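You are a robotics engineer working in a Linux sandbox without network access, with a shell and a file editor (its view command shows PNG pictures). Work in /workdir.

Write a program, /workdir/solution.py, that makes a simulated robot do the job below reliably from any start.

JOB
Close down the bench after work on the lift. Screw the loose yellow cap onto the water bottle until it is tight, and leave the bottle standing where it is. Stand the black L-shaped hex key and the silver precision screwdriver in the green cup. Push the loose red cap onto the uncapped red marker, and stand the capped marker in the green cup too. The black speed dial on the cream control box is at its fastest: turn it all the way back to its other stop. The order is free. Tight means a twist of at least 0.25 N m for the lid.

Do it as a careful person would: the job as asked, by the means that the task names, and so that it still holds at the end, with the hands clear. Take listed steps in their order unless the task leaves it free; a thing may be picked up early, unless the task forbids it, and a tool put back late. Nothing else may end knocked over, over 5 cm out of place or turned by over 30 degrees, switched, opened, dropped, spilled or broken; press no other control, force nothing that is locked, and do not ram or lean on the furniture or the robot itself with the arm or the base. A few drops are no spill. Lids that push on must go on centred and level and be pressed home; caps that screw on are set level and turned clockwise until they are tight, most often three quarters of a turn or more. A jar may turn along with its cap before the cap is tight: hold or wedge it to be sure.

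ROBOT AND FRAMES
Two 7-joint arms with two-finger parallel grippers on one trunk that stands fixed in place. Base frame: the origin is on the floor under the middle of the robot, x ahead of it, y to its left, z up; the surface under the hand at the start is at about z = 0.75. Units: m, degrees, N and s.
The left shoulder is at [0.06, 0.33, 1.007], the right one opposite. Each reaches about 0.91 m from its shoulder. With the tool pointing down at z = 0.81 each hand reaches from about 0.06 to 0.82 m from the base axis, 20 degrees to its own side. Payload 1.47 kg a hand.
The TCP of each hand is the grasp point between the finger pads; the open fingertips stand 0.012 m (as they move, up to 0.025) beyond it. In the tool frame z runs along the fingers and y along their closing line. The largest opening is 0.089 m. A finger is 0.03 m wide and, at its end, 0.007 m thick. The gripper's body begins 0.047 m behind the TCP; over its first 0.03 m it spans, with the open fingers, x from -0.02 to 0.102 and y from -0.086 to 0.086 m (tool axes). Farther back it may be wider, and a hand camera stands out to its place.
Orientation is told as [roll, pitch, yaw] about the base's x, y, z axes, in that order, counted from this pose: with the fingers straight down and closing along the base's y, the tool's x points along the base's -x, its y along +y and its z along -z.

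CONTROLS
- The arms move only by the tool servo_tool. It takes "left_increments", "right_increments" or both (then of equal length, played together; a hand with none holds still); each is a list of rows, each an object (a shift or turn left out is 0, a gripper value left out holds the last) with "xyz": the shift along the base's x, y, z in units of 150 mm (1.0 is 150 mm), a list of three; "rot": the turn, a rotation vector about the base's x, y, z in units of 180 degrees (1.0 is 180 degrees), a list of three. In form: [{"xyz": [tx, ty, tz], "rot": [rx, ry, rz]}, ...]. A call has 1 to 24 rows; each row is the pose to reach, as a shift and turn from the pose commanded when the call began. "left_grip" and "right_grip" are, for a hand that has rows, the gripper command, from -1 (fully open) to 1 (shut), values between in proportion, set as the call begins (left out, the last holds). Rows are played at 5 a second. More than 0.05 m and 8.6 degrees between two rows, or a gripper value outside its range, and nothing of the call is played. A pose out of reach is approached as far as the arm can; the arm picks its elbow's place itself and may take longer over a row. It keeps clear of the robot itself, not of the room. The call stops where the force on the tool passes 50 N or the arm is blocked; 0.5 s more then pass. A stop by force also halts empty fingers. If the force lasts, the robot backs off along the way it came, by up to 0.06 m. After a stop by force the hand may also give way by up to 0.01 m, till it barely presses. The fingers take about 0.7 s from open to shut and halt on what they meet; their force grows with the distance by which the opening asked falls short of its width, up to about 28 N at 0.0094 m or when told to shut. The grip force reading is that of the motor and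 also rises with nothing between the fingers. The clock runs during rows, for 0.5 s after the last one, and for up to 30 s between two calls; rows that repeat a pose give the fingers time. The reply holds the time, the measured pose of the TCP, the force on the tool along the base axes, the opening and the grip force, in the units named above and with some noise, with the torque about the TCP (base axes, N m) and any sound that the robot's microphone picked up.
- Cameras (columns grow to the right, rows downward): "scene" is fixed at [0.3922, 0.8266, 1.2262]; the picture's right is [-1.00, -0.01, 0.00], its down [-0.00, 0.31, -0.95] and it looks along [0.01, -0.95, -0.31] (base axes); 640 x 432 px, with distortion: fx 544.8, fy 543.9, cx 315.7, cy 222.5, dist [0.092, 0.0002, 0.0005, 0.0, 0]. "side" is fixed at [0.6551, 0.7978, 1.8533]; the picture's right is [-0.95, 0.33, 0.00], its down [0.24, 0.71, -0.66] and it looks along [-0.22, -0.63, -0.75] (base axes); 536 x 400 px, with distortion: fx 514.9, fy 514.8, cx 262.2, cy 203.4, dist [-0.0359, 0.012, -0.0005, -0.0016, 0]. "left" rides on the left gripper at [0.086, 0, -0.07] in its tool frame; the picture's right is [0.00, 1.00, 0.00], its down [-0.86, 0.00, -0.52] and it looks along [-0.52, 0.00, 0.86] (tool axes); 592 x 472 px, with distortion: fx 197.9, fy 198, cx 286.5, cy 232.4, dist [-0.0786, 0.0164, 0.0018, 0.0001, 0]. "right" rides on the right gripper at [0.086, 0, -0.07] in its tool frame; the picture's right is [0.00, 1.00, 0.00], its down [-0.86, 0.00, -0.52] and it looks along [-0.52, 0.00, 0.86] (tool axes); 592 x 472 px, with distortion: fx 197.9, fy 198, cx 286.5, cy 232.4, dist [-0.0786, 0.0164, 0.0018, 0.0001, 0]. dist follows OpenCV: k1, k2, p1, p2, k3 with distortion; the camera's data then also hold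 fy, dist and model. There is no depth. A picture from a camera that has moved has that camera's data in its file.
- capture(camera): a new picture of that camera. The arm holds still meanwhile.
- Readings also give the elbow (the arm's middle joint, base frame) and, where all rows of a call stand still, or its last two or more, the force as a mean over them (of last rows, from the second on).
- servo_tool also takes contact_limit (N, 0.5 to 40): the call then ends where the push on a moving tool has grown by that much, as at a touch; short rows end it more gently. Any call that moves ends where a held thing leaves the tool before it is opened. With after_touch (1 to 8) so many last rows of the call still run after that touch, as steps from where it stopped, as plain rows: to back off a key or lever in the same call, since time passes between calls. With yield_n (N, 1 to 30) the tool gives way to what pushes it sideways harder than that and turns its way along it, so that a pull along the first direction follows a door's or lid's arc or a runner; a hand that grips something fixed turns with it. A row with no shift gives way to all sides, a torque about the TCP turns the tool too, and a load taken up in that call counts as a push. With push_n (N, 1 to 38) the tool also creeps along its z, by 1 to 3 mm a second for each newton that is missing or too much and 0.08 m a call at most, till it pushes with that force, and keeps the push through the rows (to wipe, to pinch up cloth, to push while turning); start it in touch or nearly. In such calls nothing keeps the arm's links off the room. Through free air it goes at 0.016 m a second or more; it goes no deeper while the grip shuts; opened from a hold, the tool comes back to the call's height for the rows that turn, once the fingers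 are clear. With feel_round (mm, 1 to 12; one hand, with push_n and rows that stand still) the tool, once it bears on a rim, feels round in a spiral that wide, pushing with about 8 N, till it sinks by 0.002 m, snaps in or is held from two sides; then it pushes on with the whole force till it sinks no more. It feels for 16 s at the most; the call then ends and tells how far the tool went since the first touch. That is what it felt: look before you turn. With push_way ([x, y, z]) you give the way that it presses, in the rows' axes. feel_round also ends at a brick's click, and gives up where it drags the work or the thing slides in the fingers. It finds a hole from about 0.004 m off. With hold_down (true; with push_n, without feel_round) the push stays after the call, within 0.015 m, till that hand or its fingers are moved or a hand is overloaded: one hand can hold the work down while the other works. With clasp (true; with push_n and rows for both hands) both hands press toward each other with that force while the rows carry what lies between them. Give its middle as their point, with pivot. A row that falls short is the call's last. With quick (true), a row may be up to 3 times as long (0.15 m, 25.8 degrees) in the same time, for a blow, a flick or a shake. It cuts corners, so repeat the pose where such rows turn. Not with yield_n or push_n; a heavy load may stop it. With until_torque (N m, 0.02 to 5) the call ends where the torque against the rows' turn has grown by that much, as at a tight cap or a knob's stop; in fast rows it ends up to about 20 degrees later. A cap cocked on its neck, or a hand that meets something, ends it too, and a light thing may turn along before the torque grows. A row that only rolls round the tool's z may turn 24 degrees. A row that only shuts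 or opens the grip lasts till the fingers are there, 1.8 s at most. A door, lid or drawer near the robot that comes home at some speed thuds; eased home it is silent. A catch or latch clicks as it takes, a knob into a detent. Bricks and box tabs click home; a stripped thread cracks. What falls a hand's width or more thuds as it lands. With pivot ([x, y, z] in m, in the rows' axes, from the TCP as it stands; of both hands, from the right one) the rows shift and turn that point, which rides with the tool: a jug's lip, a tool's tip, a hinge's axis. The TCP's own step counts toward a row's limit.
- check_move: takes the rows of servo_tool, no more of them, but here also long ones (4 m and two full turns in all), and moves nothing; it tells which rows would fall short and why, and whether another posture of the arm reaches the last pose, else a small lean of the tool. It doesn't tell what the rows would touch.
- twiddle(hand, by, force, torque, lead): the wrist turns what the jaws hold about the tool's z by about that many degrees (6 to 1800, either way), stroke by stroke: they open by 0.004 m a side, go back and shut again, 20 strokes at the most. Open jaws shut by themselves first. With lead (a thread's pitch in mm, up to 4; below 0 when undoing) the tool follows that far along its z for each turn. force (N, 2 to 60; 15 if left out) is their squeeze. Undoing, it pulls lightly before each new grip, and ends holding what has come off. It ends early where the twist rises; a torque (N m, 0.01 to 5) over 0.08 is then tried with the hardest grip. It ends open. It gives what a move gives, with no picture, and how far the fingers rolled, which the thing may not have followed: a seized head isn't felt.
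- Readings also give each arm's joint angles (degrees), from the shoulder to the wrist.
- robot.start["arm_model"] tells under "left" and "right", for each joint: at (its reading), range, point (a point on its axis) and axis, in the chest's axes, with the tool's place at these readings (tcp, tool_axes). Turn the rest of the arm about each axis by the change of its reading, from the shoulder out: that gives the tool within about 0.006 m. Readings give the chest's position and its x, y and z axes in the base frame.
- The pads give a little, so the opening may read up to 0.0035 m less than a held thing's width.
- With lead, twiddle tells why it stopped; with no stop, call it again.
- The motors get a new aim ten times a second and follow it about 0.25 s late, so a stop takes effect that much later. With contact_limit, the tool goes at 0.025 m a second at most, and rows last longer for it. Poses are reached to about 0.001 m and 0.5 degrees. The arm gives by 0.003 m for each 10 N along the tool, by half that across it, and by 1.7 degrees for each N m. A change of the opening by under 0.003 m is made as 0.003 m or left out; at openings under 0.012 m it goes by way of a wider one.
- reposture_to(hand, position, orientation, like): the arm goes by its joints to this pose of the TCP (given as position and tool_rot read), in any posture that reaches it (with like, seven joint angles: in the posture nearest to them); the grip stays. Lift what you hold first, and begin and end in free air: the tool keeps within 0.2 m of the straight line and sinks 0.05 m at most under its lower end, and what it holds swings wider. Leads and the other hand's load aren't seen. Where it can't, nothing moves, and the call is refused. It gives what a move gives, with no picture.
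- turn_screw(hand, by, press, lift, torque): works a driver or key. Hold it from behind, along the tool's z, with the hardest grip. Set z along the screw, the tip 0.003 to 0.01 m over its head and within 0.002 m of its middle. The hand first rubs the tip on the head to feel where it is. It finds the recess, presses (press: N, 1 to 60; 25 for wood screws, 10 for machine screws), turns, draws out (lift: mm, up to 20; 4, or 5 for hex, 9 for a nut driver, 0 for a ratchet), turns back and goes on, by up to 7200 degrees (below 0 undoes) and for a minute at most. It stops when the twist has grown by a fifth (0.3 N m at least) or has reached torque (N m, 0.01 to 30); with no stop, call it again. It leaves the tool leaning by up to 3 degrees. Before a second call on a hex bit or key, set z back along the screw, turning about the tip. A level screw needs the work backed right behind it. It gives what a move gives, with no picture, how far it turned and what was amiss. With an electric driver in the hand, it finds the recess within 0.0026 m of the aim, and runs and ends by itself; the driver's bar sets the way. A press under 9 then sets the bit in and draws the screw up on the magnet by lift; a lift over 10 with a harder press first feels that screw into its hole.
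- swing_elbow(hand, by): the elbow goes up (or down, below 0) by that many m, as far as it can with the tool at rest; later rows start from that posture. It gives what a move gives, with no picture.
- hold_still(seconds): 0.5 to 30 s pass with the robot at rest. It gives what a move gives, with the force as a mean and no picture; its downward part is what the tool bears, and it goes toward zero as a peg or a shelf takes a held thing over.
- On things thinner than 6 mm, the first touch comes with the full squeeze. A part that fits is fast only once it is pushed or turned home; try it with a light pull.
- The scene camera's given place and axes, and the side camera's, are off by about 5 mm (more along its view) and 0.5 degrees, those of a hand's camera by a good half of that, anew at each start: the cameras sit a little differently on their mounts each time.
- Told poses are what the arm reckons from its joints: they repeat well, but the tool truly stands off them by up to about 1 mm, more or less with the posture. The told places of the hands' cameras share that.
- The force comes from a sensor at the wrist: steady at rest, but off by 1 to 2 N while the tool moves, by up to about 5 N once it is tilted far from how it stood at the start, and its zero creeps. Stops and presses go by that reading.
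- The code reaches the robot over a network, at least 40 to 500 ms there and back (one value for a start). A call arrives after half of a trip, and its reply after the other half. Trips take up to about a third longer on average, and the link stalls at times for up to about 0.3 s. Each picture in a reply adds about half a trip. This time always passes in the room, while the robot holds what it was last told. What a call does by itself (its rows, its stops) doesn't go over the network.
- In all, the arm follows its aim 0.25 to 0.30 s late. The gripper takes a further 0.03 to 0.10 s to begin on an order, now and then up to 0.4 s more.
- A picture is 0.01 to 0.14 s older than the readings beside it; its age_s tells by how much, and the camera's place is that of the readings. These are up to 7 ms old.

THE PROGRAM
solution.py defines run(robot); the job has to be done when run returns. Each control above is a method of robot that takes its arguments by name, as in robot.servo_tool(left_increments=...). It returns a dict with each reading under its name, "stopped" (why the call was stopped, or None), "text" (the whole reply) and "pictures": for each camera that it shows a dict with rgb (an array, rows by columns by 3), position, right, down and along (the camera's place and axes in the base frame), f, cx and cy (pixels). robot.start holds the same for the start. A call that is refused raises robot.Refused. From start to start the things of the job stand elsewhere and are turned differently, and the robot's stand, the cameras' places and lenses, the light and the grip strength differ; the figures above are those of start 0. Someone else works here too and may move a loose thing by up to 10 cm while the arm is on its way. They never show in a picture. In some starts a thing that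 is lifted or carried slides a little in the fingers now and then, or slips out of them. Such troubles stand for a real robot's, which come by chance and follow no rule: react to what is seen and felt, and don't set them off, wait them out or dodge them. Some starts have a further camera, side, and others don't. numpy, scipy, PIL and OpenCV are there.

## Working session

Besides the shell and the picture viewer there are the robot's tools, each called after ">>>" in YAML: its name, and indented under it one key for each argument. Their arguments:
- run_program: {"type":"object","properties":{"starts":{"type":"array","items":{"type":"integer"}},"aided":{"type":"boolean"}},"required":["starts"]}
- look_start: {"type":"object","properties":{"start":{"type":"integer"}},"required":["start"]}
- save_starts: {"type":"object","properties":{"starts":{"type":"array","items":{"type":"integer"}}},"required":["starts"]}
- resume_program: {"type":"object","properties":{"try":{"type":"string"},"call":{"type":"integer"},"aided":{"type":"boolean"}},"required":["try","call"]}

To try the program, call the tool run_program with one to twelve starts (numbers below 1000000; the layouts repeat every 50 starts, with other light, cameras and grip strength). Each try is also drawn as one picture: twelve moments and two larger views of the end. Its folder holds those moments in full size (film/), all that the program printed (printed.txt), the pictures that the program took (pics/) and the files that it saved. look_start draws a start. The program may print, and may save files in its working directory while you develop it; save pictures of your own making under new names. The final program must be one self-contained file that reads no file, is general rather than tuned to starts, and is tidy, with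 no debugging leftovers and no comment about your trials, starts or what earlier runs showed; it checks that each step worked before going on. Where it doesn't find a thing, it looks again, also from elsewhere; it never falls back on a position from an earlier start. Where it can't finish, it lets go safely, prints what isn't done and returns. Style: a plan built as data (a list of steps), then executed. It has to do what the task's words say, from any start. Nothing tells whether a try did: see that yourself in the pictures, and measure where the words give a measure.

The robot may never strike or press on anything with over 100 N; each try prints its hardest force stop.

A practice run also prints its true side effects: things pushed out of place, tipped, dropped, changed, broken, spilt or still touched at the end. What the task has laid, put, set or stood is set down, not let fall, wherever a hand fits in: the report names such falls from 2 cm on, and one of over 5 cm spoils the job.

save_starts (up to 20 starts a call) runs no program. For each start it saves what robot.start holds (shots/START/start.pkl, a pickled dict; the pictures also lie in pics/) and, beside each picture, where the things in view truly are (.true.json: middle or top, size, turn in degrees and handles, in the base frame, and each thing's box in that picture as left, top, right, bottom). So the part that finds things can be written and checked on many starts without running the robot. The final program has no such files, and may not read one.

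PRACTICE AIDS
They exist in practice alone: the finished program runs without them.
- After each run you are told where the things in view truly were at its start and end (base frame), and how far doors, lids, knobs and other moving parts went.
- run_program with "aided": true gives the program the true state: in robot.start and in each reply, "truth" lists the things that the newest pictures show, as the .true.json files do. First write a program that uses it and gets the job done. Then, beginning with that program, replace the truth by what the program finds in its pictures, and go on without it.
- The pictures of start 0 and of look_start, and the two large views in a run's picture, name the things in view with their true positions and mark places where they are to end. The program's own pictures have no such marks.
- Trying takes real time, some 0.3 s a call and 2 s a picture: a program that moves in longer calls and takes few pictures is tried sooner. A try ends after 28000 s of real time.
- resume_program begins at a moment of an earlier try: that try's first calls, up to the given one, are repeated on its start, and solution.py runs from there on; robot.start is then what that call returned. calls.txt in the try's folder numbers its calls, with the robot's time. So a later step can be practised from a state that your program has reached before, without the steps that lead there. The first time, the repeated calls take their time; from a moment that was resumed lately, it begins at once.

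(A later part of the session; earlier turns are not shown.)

>>> run_program:
  starts: [72,76,77,78,79,100,101,102]
  aided: true

```text
start 72: the program ran to its end; ended at 552 s after 232 calls; force stops 0; side effects: none; picture: runs/035_start72/film.png
truly, at the start (base frame, m): water bottle middle [0.557, 0.175, 0.856], turned 83.0 degrees; hex key middle [0.375, 0.351, 0.752], turned 106.0 degrees; plastic cup middle [0.393, -0.06, 0.8], turned -70.0 degrees; permanent marker middle [0.449, 0.05, 0.759], turned -90.0 degrees; precision screwdriver middle [0.561, -0.292, 0.759], turned 26.0 degrees; speed dial middle [0.742, 0.047, 0.804], turned to 70.0 degrees (shut 0.0, open 70.0); marker cap middle [0.37, 0.211, 0.773], turned -90.0 degrees; usb stick middle [0.614, -0.067, 0.754], turned -20.0 degrees
truly, at the end (base frame, m): water bottle middle [0.557, 0.175, 0.856], turned 83.0 degrees; hex key middle [0.402, -0.052, 0.798], turned -112.0 degrees; plastic cup middle [0.395, -0.059, 0.8], turned -72.0 degrees; permanent marker middle [0.409, -0.054, 0.813], turned 41.0 degrees; precision screwdriver middle [0.397, -0.083, 0.842], turned -62.0 degrees; speed dial middle [0.743, 0.047, 0.804], turned to -0.0 degrees (shut 0.0, open 70.0); network plug tab middle [0.434, -0.609, 0.77], turned to -0.0 degrees (shut 0.0, open 14.0); network plug middle [0.434, -0.608, 0.762], turned -174.0 degrees; ctrl key middle [0.43, -0.651, 0.774], slid to -0.0 (shut 0.0, open 0.002); fn key middle [0.432, -0.672, 0.774], slid to -0.0 (shut 0.0, open 0.002); shift key middle [0.449, -0.658, 0.774], slid to -0.0 (shut 0.0, open 0.002); caps key middle [0.467, -0.651, 0.774], slid to -0.0 (shut 0.0, open 0.002); super key middle [0.434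, -0.69, 0.774], slid to -0.0 (shut 0.0, open 0.002); tab key middle [0.485, -0.647, 0.774], slid to -0.0 (shut 0.0, open 0.002); z key middle [0.452, -0.688, 0.774], slid to -0.0 (shut 0.0, open 0.002); a key middle [0.47, -0.677, 0.774], slid to -0.0 (shut 0.0, open 0.002)
truly, parts that move: speed dial turns from 0 (shut) to 70 (open) degrees: 70 at the start, -0 to 70 on the way, -0 at the end; power switch turns from 0 (shut) to 20 (open) degrees: 20 at the start, 20 to 20 on the way, 20 at the end; down button slides from 0 (shut) to 3 (open) mm: -0 at the start, -0 to -0 on the way, -0 at the end; backtick key slides from 0 (shut) to 2 (open) mm: -0 at the start, -0 to -0 on the way, -0 at the end; ctrl key slides from 0 (shut) to 2 (open) mm: -0 at the start, -0 to -0 on the way, -0 at the end; probe button slides from 0 (shut) to 3 (open) mm: -0 at the start, -0 to -0 on the way, -0 at the end; up button slides from 0 (shut) to 3 (open) mm: -0 at the start, -0 to -0 on the way, -0 at the end; cycle button slides from 0 (shut) to 3 (open) mm: -0 at the start, -0 to -0 on the way, -0 at the end
done: screw the lid onto the bottle
done: turn the speed dial to slow
done: stand the hex key in the cup
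done: stand the screwdriver in the cup
done: push the cap onto the marker
done: stand the marker in the cup

start 76: the program ran to its end; ended at 568 s after 275 calls; force stops 0; side effects: none; picture: runs/035_start76/film.png
truly, at the start (base frame, m): water bottle middle [0.412, -0.042, 0.856], turned 97.0 degrees; hex key middle [0.528, 0.25, 0.752], turned -168.0 degrees; plastic cup middle [0.429, 0.119, 0.8], turned 99.0 degrees; permanent marker middle [0.449, 0.05, 0.759], turned -90.0 degrees; precision screwdriver middle [0.462, -0.248, 0.759], turned 59.0 degrees; speed dial middle [0.742, 0.047, 0.804], turned to 70.0 degrees (shut 0.0, open 70.0); marker cap middle [0.37, 0.211, 0.773], turned -90.0 degrees; usb stick middle [0.614, -0.067, 0.754], turned -20.0 degrees
truly, at the end (base frame, m): water bottle middle [0.412, -0.042, 0.856], turned 97.0 degrees; hex key middle [0.426, 0.11, 0.797], turned -88.0 degrees; plastic cup middle [0.431, 0.111, 0.8], turned 103.0 degrees; permanent marker middle [0.428, 0.099, 0.814], turned 3.0 degrees; precision screwdriver middle [0.419, 0.121, 0.837], turned 136.0 degrees; speed dial middle [0.742, 0.047, 0.804], turned to -0.0 degrees (shut 0.0, open 70.0); network plug tab middle [0.434, -0.609, 0.77], turned to -0.0 degrees (shut 0.0, open 14.0); network plug middle [0.434, -0.608, 0.762], turned -174.0 degrees; ctrl key middle [0.43, -0.651, 0.774], slid to -0.0 (shut 0.0, open 0.002); fn key middle [0.432, -0.672, 0.774], slid to -0.0 (shut 0.0, open 0.002); shift key middle [0.449, -0.658, 0.774], slid to -0.0 (shut 0.0, open 0.002); caps key middle [0.467, -0.651, 0.774], slid to -0.0 (shut 0.0, open 0.002); super key middle [0.434, -0.69, 0.774], slid to -0.0 (shut 0.0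, open 0.002); tab key middle [0.485, -0.647, 0.774], slid to -0.0 (shut 0.0, open 0.002); z key middle [0.452, -0.688, 0.774], slid to -0.0 (shut 0.0, open 0.002); a key middle [0.47, -0.677, 0.774], slid to -0.0 (shut 0.0, open 0.002)
truly, parts that move: speed dial turns from 0 (shut) to 70 (open) degrees: 70 at the start, -0 to 70 on the way, -0 at the end; power switch turns from 0 (shut) to 20 (open) degrees: 20 at the start, 20 to 20 on the way, 20 at the end; down button slides from 0 (shut) to 3 (open) mm: -0 at the start, -0 to -0 on the way, -0 at the end; backtick key slides from 0 (shut) to 2 (open) mm: -0 at the start, -0 to -0 on the way, -0 at the end; ctrl key slides from 0 (shut) to 2 (open) mm: -0 at the start, -0 to -0 on the way, -0 at the end; probe button slides from 0 (shut) to 3 (open) mm: -0 at the start, -0 to -0 on the way, -0 at the end; up button slides from 0 (shut) to 3 (open) mm: -0 at the start, -0 to -0 on the way, -0 at the end; cycle button slides from 0 (shut) to 3 (open) mm: -0 at the start, -0 to -0 on the way, -0 at the end
done: screw the lid onto the bottle
done: turn the speed dial to slow
done: stand the hex key in the cup
done: stand the screwdriver in the cup
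done: push the cap onto the marker
done: stand the marker in the cup

start 77: the program ran to its end; ended at 530 s after 252 calls; force stops 0; side effects: none; picture: runs/035_start77/film.png
truly, at the start (base frame, m): water bottle middle [0.327, -0.205, 0.856], turned -137.0 degrees; hex key middle [0.437, -0.024, 0.752], turned 98.0 degrees; plastic cup middle [0.41, 0.146, 0.8], turned -8.0 degrees; permanent marker middle [0.399, 0.05, 0.759], turned -90.0 degrees; precision screwdriver middle [0.501, -0.278, 0.759], turned -35.0 degrees; speed dial middle [0.692, 0.047, 0.804], turned to 70.0 degrees (shut 0.0, open 70.0); marker cap middle [0.32, 0.211, 0.773], turned -90.0 degrees
truly, at the end (base frame, m): water bottle middle [0.326, -0.205, 0.856], turned -138.0 degrees; hex key middle [0.421, 0.137, 0.801], turned 114.0 degrees; plastic cup middle [0.41, 0.146, 0.8], turned -8.0 degrees; permanent marker middle [0.418, 0.132, 0.813], turned -14.0 degrees; precision screwdriver middle [0.399, 0.149, 0.837], turned 119.0 degrees; speed dial middle [0.692, 0.047, 0.804], turned to -0.0 degrees (shut 0.0, open 70.0); network plug tab middle [0.384, -0.609, 0.77], turned to -0.0 degrees (shut 0.0, open 14.0); lid middle [0.326, -0.205, 0.96], turned -70.0 degrees; network plug middle [0.384, -0.608, 0.762], turned -174.0 degrees; ctrl key middle [0.38, -0.651, 0.774], slid to -0.0 (shut 0.0, open 0.002); shift key middle [0.399, -0.658, 0.774], slid to -0.0 (shut 0.0, open 0.002); fn key middle [0.382, -0.672, 0.774], slid to -0.0 (shut 0.0, open 0.002); caps key middle [0.417, -0.651, 0.774], slid to -0.0 (shut 0.0, open 0.002); tab key middle [0.435, -0.647, 0.774], slid to -0.0 (shut 0.0, open 0.002); super key middle [0.384, -0.69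, 0.774], slid to -0.0 (shut 0.0, open 0.002); backtick key middle [0.453, -0.64, 0.774], slid to -0.0 (shut 0.0, open 0.002)
truly, parts that move: speed dial turns from 0 (shut) to 70 (open) degrees: 70 at the start, -0 to 70 on the way, -0 at the end; power switch turns from 0 (shut) to 20 (open) degrees: 20 at the start, 20 to 20 on the way, 20 at the end; down button slides from 0 (shut) to 3 (open) mm: -0 at the start, -0 to -0 on the way, -0 at the end; probe button slides from 0 (shut) to 3 (open) mm: -0 at the start, -0 to -0 on the way, -0 at the end; up button slides from 0 (shut) to 3 (open) mm: -0 at the start, -0 to -0 on the way, -0 at the end; cycle button slides from 0 (shut) to 3 (open) mm: -0 at the start, -0 to -0 on the way, -0 at the end; emergency stop slides from 0 (shut) to 7 (open) mm: 0 at the start, 0 to 0 on the way, 0 at the end; tab key slides from 0 (shut) to 2 (open) mm: -0 at the start, -0 to -0 on the way, -0 at the end
done: screw the lid onto the bottle
done: turn the speed dial to slow
done: stand the hex key in the cup
done: stand the screwdriver in the cup
done: push the cap onto the marker
done: stand the marker in the cup

start 78: the program ran to its end; ended at 570 s after 279 calls; force stops 0; side effects: none; picture: runs/035_start78/film.png
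truly, at the start (base frame, m): water bottle middle [0.613, 0.044, 0.856], turned -100.0 degrees; hex key middle [0.449, 0.337, 0.752], turned 150.0 degrees; plastic cup middle [0.609, 0.231, 0.8], turned 169.0 degrees; permanent marker middle [0.499, 0.0, 0.759], turned -90.0 degrees; precision screwdriver middle [0.492, -0.296, 0.759], turned 75.0 degrees; speed dial middle [0.792, -0.003, 0.804], turned to 70.0 degrees (shut 0.0, open 70.0); marker cap middle [0.42, 0.161, 0.773], turned -90.0 degrees
truly, at the end (base frame, m): water bottle middle [0.614, 0.045, 0.856], turned -101.0 degrees; hex key middle [0.618, 0.239, 0.802], turned -51.0 degrees; plastic cup middle [0.609, 0.231, 0.8], turned 169.0 degrees; permanent marker middle [0.609, 0.215, 0.813], turned 132.0 degrees; precision screwdriver middle [0.611, 0.246, 0.837], turned -86.0 degrees; speed dial middle [0.792, -0.003, 0.804], turned to 0.0 degrees (shut 0.0, open 70.0); network plug tab middle [0.484, -0.659, 0.77], turned to -0.0 degrees (shut 0.0, open 14.0); network plug middle [0.484, -0.658, 0.762], turned -174.0 degrees; ctrl key middle [0.48, -0.701, 0.774], slid to -0.0 (shut 0.0, open 0.002); shift key middle [0.499, -0.708, 0.774], slid to -0.0 (shut 0.0, open 0.002); caps key middle [0.517, -0.701, 0.774], slid to -0.0 (shut 0.0, open 0.002); tab key middle [0.535, -0.697, 0.774], slid to -0.0 (shut 0.0, open 0.002)
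truly, parts that move: speed dial turns from 0 (shut) to 70 (open) degrees: 70 at the start, -0 to 70 on the way, 0 at the end; power switch turns from 0 (shut) to 20 (open) degrees: 20 at the start, 20 to 20 on the way, 20 at the end; down button slides from 0 (shut) to 3 (open) mm: -0 at the start, -0 to -0 on the way, -0 at the end; probe button slides from 0 (shut) to 3 (open) mm: -0 at the start, -0 to -0 on the way, -0 at the end; up button slides from 0 (shut) to 3 (open) mm: -0 at the start, -0 to -0 on the way, -0 at the end; cycle button slides from 0 (shut) to 3 (open) mm: -0 at the start, -0 to -0 on the way, -0 at the end; emergency stop slides from 0 (shut) to 7 (open) mm: 0 at the start, 0 to 0 on the way, 0 at the end; shift key slides from 0 (shut) to 2 (open) mm: -0 at the start, -0 to -0 on the way, -0 at the end
done: screw the lid onto the bottle
done: turn the speed dial to slow
done: stand the hex key in the cup
done: stand the screwdriver in the cup
done: push the cap onto the marker
done: stand the marker in the cup

start 79: the program ran to its end; ended at 536 s after 277 calls; force stops 0; side effects: none; picture: runs/035_start79/film.png
truly, at the start (base frame, m): water bottle middle [0.37, -0.096, 0.856], turned -163.0 degrees; hex key middle [0.435, 0.171, 0.752], turned 68.0 degrees; plastic cup middle [0.525, -0.08, 0.8], turned 17.0 degrees; permanent marker middle [0.449, 0.05, 0.759], turned -90.0 degrees; precision screwdriver middle [0.393, -0.276, 0.759], turned -178.0 degrees; speed dial middle [0.742, 0.047, 0.804], turned to 70.0 degrees (shut 0.0, open 70.0); marker cap middle [0.37, 0.211, 0.773], turned -90.0 degrees
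truly, at the end (base frame, m): water bottle middle [0.369, -0.096, 0.856], turned -164.0 degrees; hex key middle [0.524, -0.075, 0.797], turned -93.0 degrees; plastic cup middle [0.525, -0.08, 0.8], turned 18.0 degrees; permanent marker middle [0.524, -0.065, 0.813], turned 65.0 degrees; precision screwdriver middle [0.535, -0.102, 0.842], turned -34.0 degrees; speed dial middle [0.743, 0.046, 0.804], turned to 0.0 degrees (shut 0.0, open 70.0); network plug tab middle [0.434, -0.609, 0.77], turned to -0.0 degrees (shut 0.0, open 14.0); network plug middle [0.434, -0.608, 0.762], turned -174.0 degrees; ctrl key middle [0.43, -0.651, 0.774], slid to -0.0 (shut 0.0, open 0.002); fn key middle [0.432, -0.672, 0.774], slid to -0.0 (shut 0.0, open 0.002); shift key middle [0.449, -0.658, 0.774], slid to -0.0 (shut 0.0, open 0.002); caps key middle [0.467, -0.651, 0.774], slid to -0.0 (shut 0.0, open 0.002); super key middle [0.434, -0.69, 0.774], slid to -0.0 (shut 0.0, open 0.002); tab key middle [0.485, -0.647, 0.774], slid to -0.0 (shut 0.0, open 0.002); z key middle [0.452, -0.688, 0.774], slid to -0.0 (shut 0.0, open 0.002); a key middle [0.47, -0.677, 0.774], slid to -0.0 (shut 0.0, open 0.002)
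truly, parts that move: speed dial turns from 0 (shut) to 70 (open) degrees: 70 at the start, -0 to 70 on the way, 0 at the end; power switch turns from 0 (shut) to 20 (open) degrees: 20 at the start, 20 to 20 on the way, 20 at the end; down button slides from 0 (shut) to 3 (open) mm: -0 at the start, -0 to -0 on the way, -0 at the end; probe button slides from 0 (shut) to 3 (open) mm: -0 at the start, -0 to -0 on the way, -0 at the end; backtick key slides from 0 (shut) to 2 (open) mm: -0 at the start, -0 to -0 on the way, -0 at the end; ctrl key slides from 0 (shut) to 2 (open) mm: -0 at the start, -0 to -0 on the way, -0 at the end; tab key slides from 0 (shut) to 2 (open) mm: -0 at the start, -0 to -0 on the way, -0 at the end; up button slides from 0 (shut) to 3 (open) mm: -0 at the start, -0 to -0 on the way, -0 at the end
done: screw the lid onto the bottle
done: turn the speed dial to slow
done: stand the hex key in the cup
done: stand the screwdriver in the cup
done: push the cap onto the marker
done: stand the marker in the cup

start 100: the program ran to its end; ended at 555 s after 248 calls; force stops 0; side effects: none; picture: runs/035_start100/film.png
truly, at the start (base frame, m): water bottle middle [0.534, -0.026, 0.856], turned 8.0 degrees; hex key middle [0.342, 0.097, 0.752], turned 86.0 degrees; plastic cup middle [0.439, -0.018, 0.8], turned 14.0 degrees; permanent marker middle [0.449, 0.1, 0.759], turned -90.0 degrees; precision screwdriver middle [0.409, -0.152, 0.759], turned -161.0 degrees; speed dial middle [0.742, 0.097, 0.804], turned to 70.0 degrees (shut 0.0, open 70.0); marker cap middle [0.37, 0.261, 0.773], turned -90.0 degrees
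truly, at the end (base frame, m): water bottle middle [0.534, -0.026, 0.856], turned 7.0 degrees; hex key middle [0.449, -0.011, 0.8], turned 146.0 degrees; plastic cup middle [0.439, -0.018, 0.8], turned 13.0 degrees; permanent marker middle [0.421, -0.024, 0.814], turned 158.0 degrees; precision screwdriver middle [0.444, -0.006, 0.837], turned 148.0 degrees; speed dial middle [0.743, 0.097, 0.804], turned to -0.0 degrees (shut 0.0, open 70.0); network plug tab middle [0.434, -0.559, 0.77], turned to -0.0 degrees (shut 0.0, open 14.0); ctrl key middle [0.43, -0.601, 0.774], slid to -0.0 (shut 0.0, open 0.002); network plug middle [0.434, -0.558, 0.762], turned -174.0 degrees; fn key middle [0.432, -0.622, 0.774], slid to -0.0 (shut 0.0, open 0.002); shift key middle [0.449, -0.608, 0.774], slid to -0.0 (shut 0.0, open 0.002); super key middle [0.434, -0.64, 0.774], slid to -0.0 (shut 0.0, open 0.002); caps key middle [0.467, -0.601, 0.774], slid to -0.0 (shut 0.0, open 0.002); z key middle [0.452, -0.638, 0.774], slid to -0.0 (shut 0.0, open 0.002); alt key middle [0.436, -0.659, 0.774], slid to -0.0 (shut 0.0, open 0.002); a key middle [0.47, -0.627, 0.774], slid to -0.0 (shut 0.0, open 0.002)
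truly, parts that move: speed dial turns from 0 (shut) to 70 (open) degrees: 70 at the start, -0 to 70 on the way, -0 at the end; power switch turns from 0 (shut) to 20 (open) degrees: 20 at the start, 20 to 20 on the way, 20 at the end; down button slides from 0 (shut) to 3 (open) mm: -0 at the start, -0 to -0 on the way, -0 at the end; probe button slides from 0 (shut) to 3 (open) mm: -0 at the start, -0 to -0 on the way, -0 at the end; up button slides from 0 (shut) to 3 (open) mm: -0 at the start, -0 to -0 on the way, -0 at the end; ctrl key slides from 0 (shut) to 2 (open) mm: -0 at the start, -0 to -0 on the way, -0 at the end; backtick key slides from 0 (shut) to 2 (open) mm: -0 at the start, -0 to -0 on the way, -0 at the end; tab key slides from 0 (shut) to 2 (open) mm: -0 at the start, -0 to -0 on the way, -0 at the end
done: screw the lid onto the bottle
done: turn the speed dial to slow
done: stand the hex key in the cup
done: stand the screwdriver in the cup
done: push the cap onto the marker
done: stand the marker in the cup

start 101: the program ran to its end; ended at 513 s after 248 calls; force stops 0; side effects: none; picture: runs/035_start101/film.png
truly, at the start (base frame, m): water bottle middle [0.403, -0.146, 0.856], turned -78.0 degrees; hex key middle [0.45, 0.377, 0.752], turned -3.0 degrees; plastic cup middle [0.567, -0.152, 0.8], turned -64.0 degrees; permanent marker middle [0.499, 0.0, 0.759], turned -90.0 degrees; precision screwdriver middle [0.374, -0.415, 0.759], turned 106.0 degrees; speed dial middle [0.792, -0.003, 0.804], turned to 70.0 degrees (shut 0.0, open 70.0); marker cap middle [0.42, 0.161, 0.773], turned -90.0 degrees
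truly, at the end (base frame, m): water bottle middle [0.403, -0.145, 0.856], turned -80.0 degrees; hex key middle [0.572, -0.156, 0.797], turned 125.0 degrees; plastic cup middle [0.567, -0.152, 0.8], turned -64.0 degrees; permanent marker middle [0.557, -0.133, 0.818], turned 89.0 degrees; precision screwdriver middle [0.577, -0.145, 0.837], turned 77.0 degrees; speed dial middle [0.793, -0.005, 0.804], turned to 0.0 degrees (shut 0.0, open 70.0); network plug tab middle [0.484, -0.659, 0.77], turned to -0.0 degrees (shut 0.0, open 14.0); network plug middle [0.484, -0.658, 0.762], turned -174.0 degrees; ctrl key middle [0.48, -0.701, 0.774], slid to -0.0 (shut 0.0, open 0.002); lid middle [0.403, -0.145, 0.96], turned 57.0 degrees; fn key middle [0.482, -0.722, 0.774], slid to -0.0 (shut 0.0, open 0.002); shift key middle [0.499, -0.708, 0.774], slid to -0.0 (shut 0.0, open 0.002); caps key middle [0.517, -0.701, 0.774], slid to -0.0 (shut 0.0, open 0.002); super key middle [0.484, -0.74, 0.774], slid to -0.0 (shut 0.0, open 0.002); tab key middle [0.535, -0.697, 0.774], slid to -0.0 (shut 0.0, open 0.002); z key middle [0.502, -0.738, 0.774], slid to -0.0 (shut 0.0, open 0.002)
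truly, parts that move: speed dial turns from 0 (shut) to 70 (open) degrees: 70 at the start, -0 to 70 on the way, 0 at the end; power switch turns from 0 (shut) to 20 (open) degrees: 20 at the start, 20 to 20 on the way, 20 at the end; down button slides from 0 (shut) to 3 (open) mm: -0 at the start, -0 to -0 on the way, -0 at the end; probe button slides from 0 (shut) to 3 (open) mm: -0 at the start, -0 to -0 on the way, -0 at the end; up button slides from 0 (shut) to 3 (open) mm: -0 at the start, -0 to -0 on the way, -0 at the end; cycle button slides from 0 (shut) to 3 (open) mm: -0 at the start, -0 to -0 on the way, -0 at the end; emergency stop slides from 0 (shut) to 7 (open) mm: 0 at the start, 0 to 0 on the way, 0 at the end; backtick key slides from 0 (shut) to 2 (open) mm: -0 at the start, -0 to -0 on the way, -0 at the end
done: screw the lid onto the bottle
done: turn the speed dial to slow
done: stand the hex key in the cup
done: stand the screwdriver in the cup
done: push the cap onto the marker
done: stand the marker in the cup

start 102: the program ran to its end; ended at 675 s after 348 calls; force stops 0; side effects: none; picture: runs/035_start102/film.png
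truly, at the start (base frame, m): water bottle middle [0.382, -0.077, 0.856], turned 35.0 degrees; hex key middle [0.475, 0.398, 0.752], turned -35.0 degrees; plastic cup middle [0.567, 0.241, 0.8], turned -118.0 degrees; permanent marker middle [0.449, 0.1, 0.759], turned -90.0 degrees; precision screwdriver middle [0.486, -0.105, 0.759], turned 73.0 degrees; speed dial middle [0.742, 0.097, 0.804], turned to 70.0 degrees (shut 0.0, open 70.0); marker cap middle [0.37, 0.261, 0.773], turned -90.0 degrees
truly, at the end (base frame, m): water bottle middle [0.381, -0.077, 0.856], turned 34.0 degrees; hex key middle [0.557, 0.238, 0.797], turned 48.0 degrees; plastic cup middle [0.567, 0.241, 0.8], turned -119.0 degrees; permanent marker middle [0.557, 0.233, 0.813], turned 55.0 degrees; precision screwdriver middle [0.579, 0.262, 0.841], turned 50.0 degrees; speed dial middle [0.742, 0.097, 0.804], turned to -0.0 degrees (shut 0.0, open 70.0); network plug tab middle [0.434, -0.559, 0.77], turned to -0.0 degrees (shut 0.0, open 14.0); ctrl key middle [0.43, -0.601, 0.774], slid to -0.0 (shut 0.0, open 0.002); network plug middle [0.434, -0.558, 0.762], turned -174.0 degrees; fn key middle [0.432, -0.622, 0.774], slid to -0.0 (shut 0.0, open 0.002); shift key middle [0.449, -0.608, 0.774], slid to -0.0 (shut 0.0, open 0.002); super key middle [0.434, -0.64, 0.774], slid to -0.0 (shut 0.0, open 0.002); caps key middle [0.467, -0.601, 0.774], slid to -0.0 (shut 0.0, open 0.002); z key middle [0.452, -0.638, 0.774], slid to -0.0 (shut 0.0, open 0.002); alt key middle [0.436, -0.659, 0.774], slid to -0.0 (shut 0.0, open 0.002); a key middle [0.47, -0.627, 0.774], slid to -0.0 (shut 0.0, open 0.002)
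truly, parts that move: speed dial turns from 0 (shut) to 70 (open) degrees: 70 at the start, -0 to 70 on the way, -0 at the end; power switch turns from 0 (shut) to 20 (open) degrees: 20 at the start, 20 to 20 on the way, 20 at the end; down button slides from 0 (shut) to 3 (open) mm: -0 at the start, -0 to -0 on the way, -0 at the end; probe button slides from 0 (shut) to 3 (open) mm: -0 at the start, -0 to -0 on the way, -0 at the end; up button slides from 0 (shut) to 3 (open) mm: -0 at the start, -0 to -0 on the way, -0 at the end; network plug tab turns from 0 (shut) to 14 (open) degrees: -0 at the start, -0 to -0 on the way, -0 at the end; ctrl key slides from 0 (shut) to 2 (open) mm: -0 at the start, -0 to -0 on the way, -0 at the end; backtick key slides from 0 (shut) to 2 (open) mm: -0 at the start, -0 to -0 on the way, -0 at the end
screw the lid onto the bottle: the lid slipped from the fingers
stand the hex key in the cup: the key slipped from the fingers
stand the screwdriver in the cup: the screwdriver slipped from the fingers
stand the screwdriver in the cup: the screwdriver slipped from the fingers
done: screw the lid onto the bottle
done: turn the speed dial to slow
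done: stand the hex key in the cup
done: stand the screwdriver in the cup
done: push the cap onto the marker
done: stand the marker in the cup
```

```bash
cd /workdir; dev/N 035; grep -n "class V" -A6 dev/fake.py; grep -h "contact_limit': [23].0} ->" runs/035_*/log.txt | grep -v "op 31\|op 5[89]" | awk '{print $1,$4,$5,$8,$10,$11,$12,$14,$25,$26}' | head -40
```

```text
== 035_start100 113  True 262 twist 0.40   wall 650 cpu 71
  big 246 547 in cup screwdriver sure 0.25 at [436.0, -26.0, 840.0] err [-8.1, -20.2, 2.5] tilt 0/90
   {'push_cap': 1, 'feel_round': 0, 'close_in': 5, 'aim_over_cup': 4, 'grip_lid': 1}
== 035_start101 117  True 265 twist 0.40   wall 604 cpu 66
  big 126 255 load key match 0.50 at [573.0, -119.0, 934.0] err [5.0, -13.6, 4.4] tilt 31/124 grip [-14.8, 0.1, 93.7
== 035_start102 204  True 268 twist 0.44   wall 774 cpu 127
 29 70 TROUBLE the lid slipped from the fingers
 42 90 find_mouth lid
 47 101 mouth True lid [0,0,1] {'name': 'lid','centre': [0.635,-0.188,
133 248 . l 23 rows {} -> [435.1,401.7,931.7] op 0.0 F [-0.7,-0.4,1] M
134 251 TROUBLE the key slipped from the fingers
195 378 TROUBLE the screwdriver slipped from the fingers
217 433 TROUBLE the screwdriver slipped from the fingers
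   {'push_cap': 2, 'feel_round': 0, 'close_in': 9, 'aim_over_cup': 4, 'grip_lid': 1}
== 035_start72 113  True 265 twist 0.42   wall 647 cpu 72
== 035_start76 124  True 265 twist 0.42   wall 690 cpu 93
183 385 set_down right
   {'push_cap': 1, 'feel_round': 0, 'close_in': 7, 'aim_over_cup': 4, 'grip_lid': 1}
== 035_start77 123  True 267 twist 0.44   wall 665 cpu 75
233 484 . REFUSED reposture_to was refused: it found no way there; not
   {'push_cap': 2, 'feel_round': 0, 'close_in': 5, 'aim_over_cup': 3, 'grip_lid': 1}
== 035_start78 131  True 268 twist 0.42   wall 688 cpu 84
168 350 NO ROUTE right 0
  big 168 350 load screwdriver match 0.67 at [589.0, 253.0, 959.0] err [0.6, 0.1, 6.5] tilt 5/87 grip [72.6, -0.3, 8
   {'push_cap': 1, 'feel_round': 1, 'close_in': 6, 'aim_over_cup': 4, 'grip_lid': 1}
== 035_start79 125  True 265 twist 0.41   wall 642 cpu 72
  big 103 204 load key match 0.52 at [506.0, -123.0, 931.0] err [-0.9, 6.2, 3.3] tilt 29/123 grip [-4.9, 0.7, 100.9]
   {'push_cap': 1, 'feel_round': 0, 'close_in': 5, 'aim_over_cup': 4, 'grip_lid': 1}
74:    class V:
75-        def cover(s,*a): return np.zeros((9,9),np.uint8)
76-    Bench.look=lambda s,h:V(); globals()['cup_evidence']=lambda *a:np.zeros((3,9,9))
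77-    g=globals(); g['match_of']=lambda *a:1.0; g['refine']=lambda sh,T,*a,**k:T
78-    def wrap(cls,name,before=None,after=None):
79-        f=ORIG.setdefault(name,getattr(cls,name))
80-        def w(s,*a,**k):
108 r 14 2.0} [439.5, -15.6, 848.2] 6.5 row 14
142 l 14 2.0} [441.5, -20.3, 869.7] 16.0 row 12
213 l 24 3.0} [429.4, -48.0, 987.4] 20.1 row 20
237 l 14 2.0} [409.4, -26.2, 890.8] 20.1 row 9
101 l 3 3.0} [503.6, 355.3, 775.2] 6.1 row 2
130 r 14 2.0} [566.2, -141.3, 870.0] 5.1 row 3
165 l 14 2.0} [568.5, -154.8, 866.6] 16.0 row 11
236 l 14 2.0} [550.2, -132.0, 896.7] 17.9 row 8
175 l 14 2.0} [567.3, 243.2, 856.1] 5.4 row 13
250 r 14 2.0} [565.5, 243.5, 873.7] 16.0 row 9
334 l 14 2.0} [538.5, 237.7, 889.6] 20.1 row 12
122 r 14 2.0} [393.0, -58.6, 858.2] 5.6 row 12
152 r 14 2.0} [392.8, -59.6, 874.2] 16.0 row 9
221 l 14 2.0} [408.6, -40.2, 890.7] 20.1 row 11
113 r 14 2.0} [429.1, 115.5, 846.5] 6.5 row 14
148 l 14 2.0} [428.7, 119.4, 869.4] 15.8 row 12
189 r 16 3.0} [549.9, -245.2, 781.1] 17.6 row 16
248 l 24 3.0} [454.5, 101.4, 987.0] 17.6 row 20
263 l 14 2.0} [420.4, 94.4, 891.0] 17.6 row 10
119 r 14 2.0} [408.4, 144.6, 857.2] 5.6 row 13
154 r 14 2.0} [411.4, 143.1, 869.6] 16.1 row 13
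241 l 14 2.0} [422.1, 117.9, 893.8] 20.1 row 11
101 l 3 3.0} [468.2, 359.8, 778.7] 6.1 row 2
129 l 14 2.0} [608.7, 229.9, 856.6] 5.7 row 13
160 l 22 3.0} [607.0, 217.3, 963.4] 16.0 row 6
172 l 15 2.0} [607.1, 229.1, 867.7] 16.0 row 11
268 l 14 2.0} [599.3, 209.3, 893.8] 17.6 row 9
107 l 14 2.0} [520.6, -82.7, 868.9] 5.3 row 8
150 l 22 3.0} [516.3, -91.5, 958.6] 16.1 row 6
164 l 14 2.0} [531.1, -81.3, 867.6] 16.1 row 8
261 l 15 2.0} [512.2, -60.6, 891.5] 17.5 row 14
```

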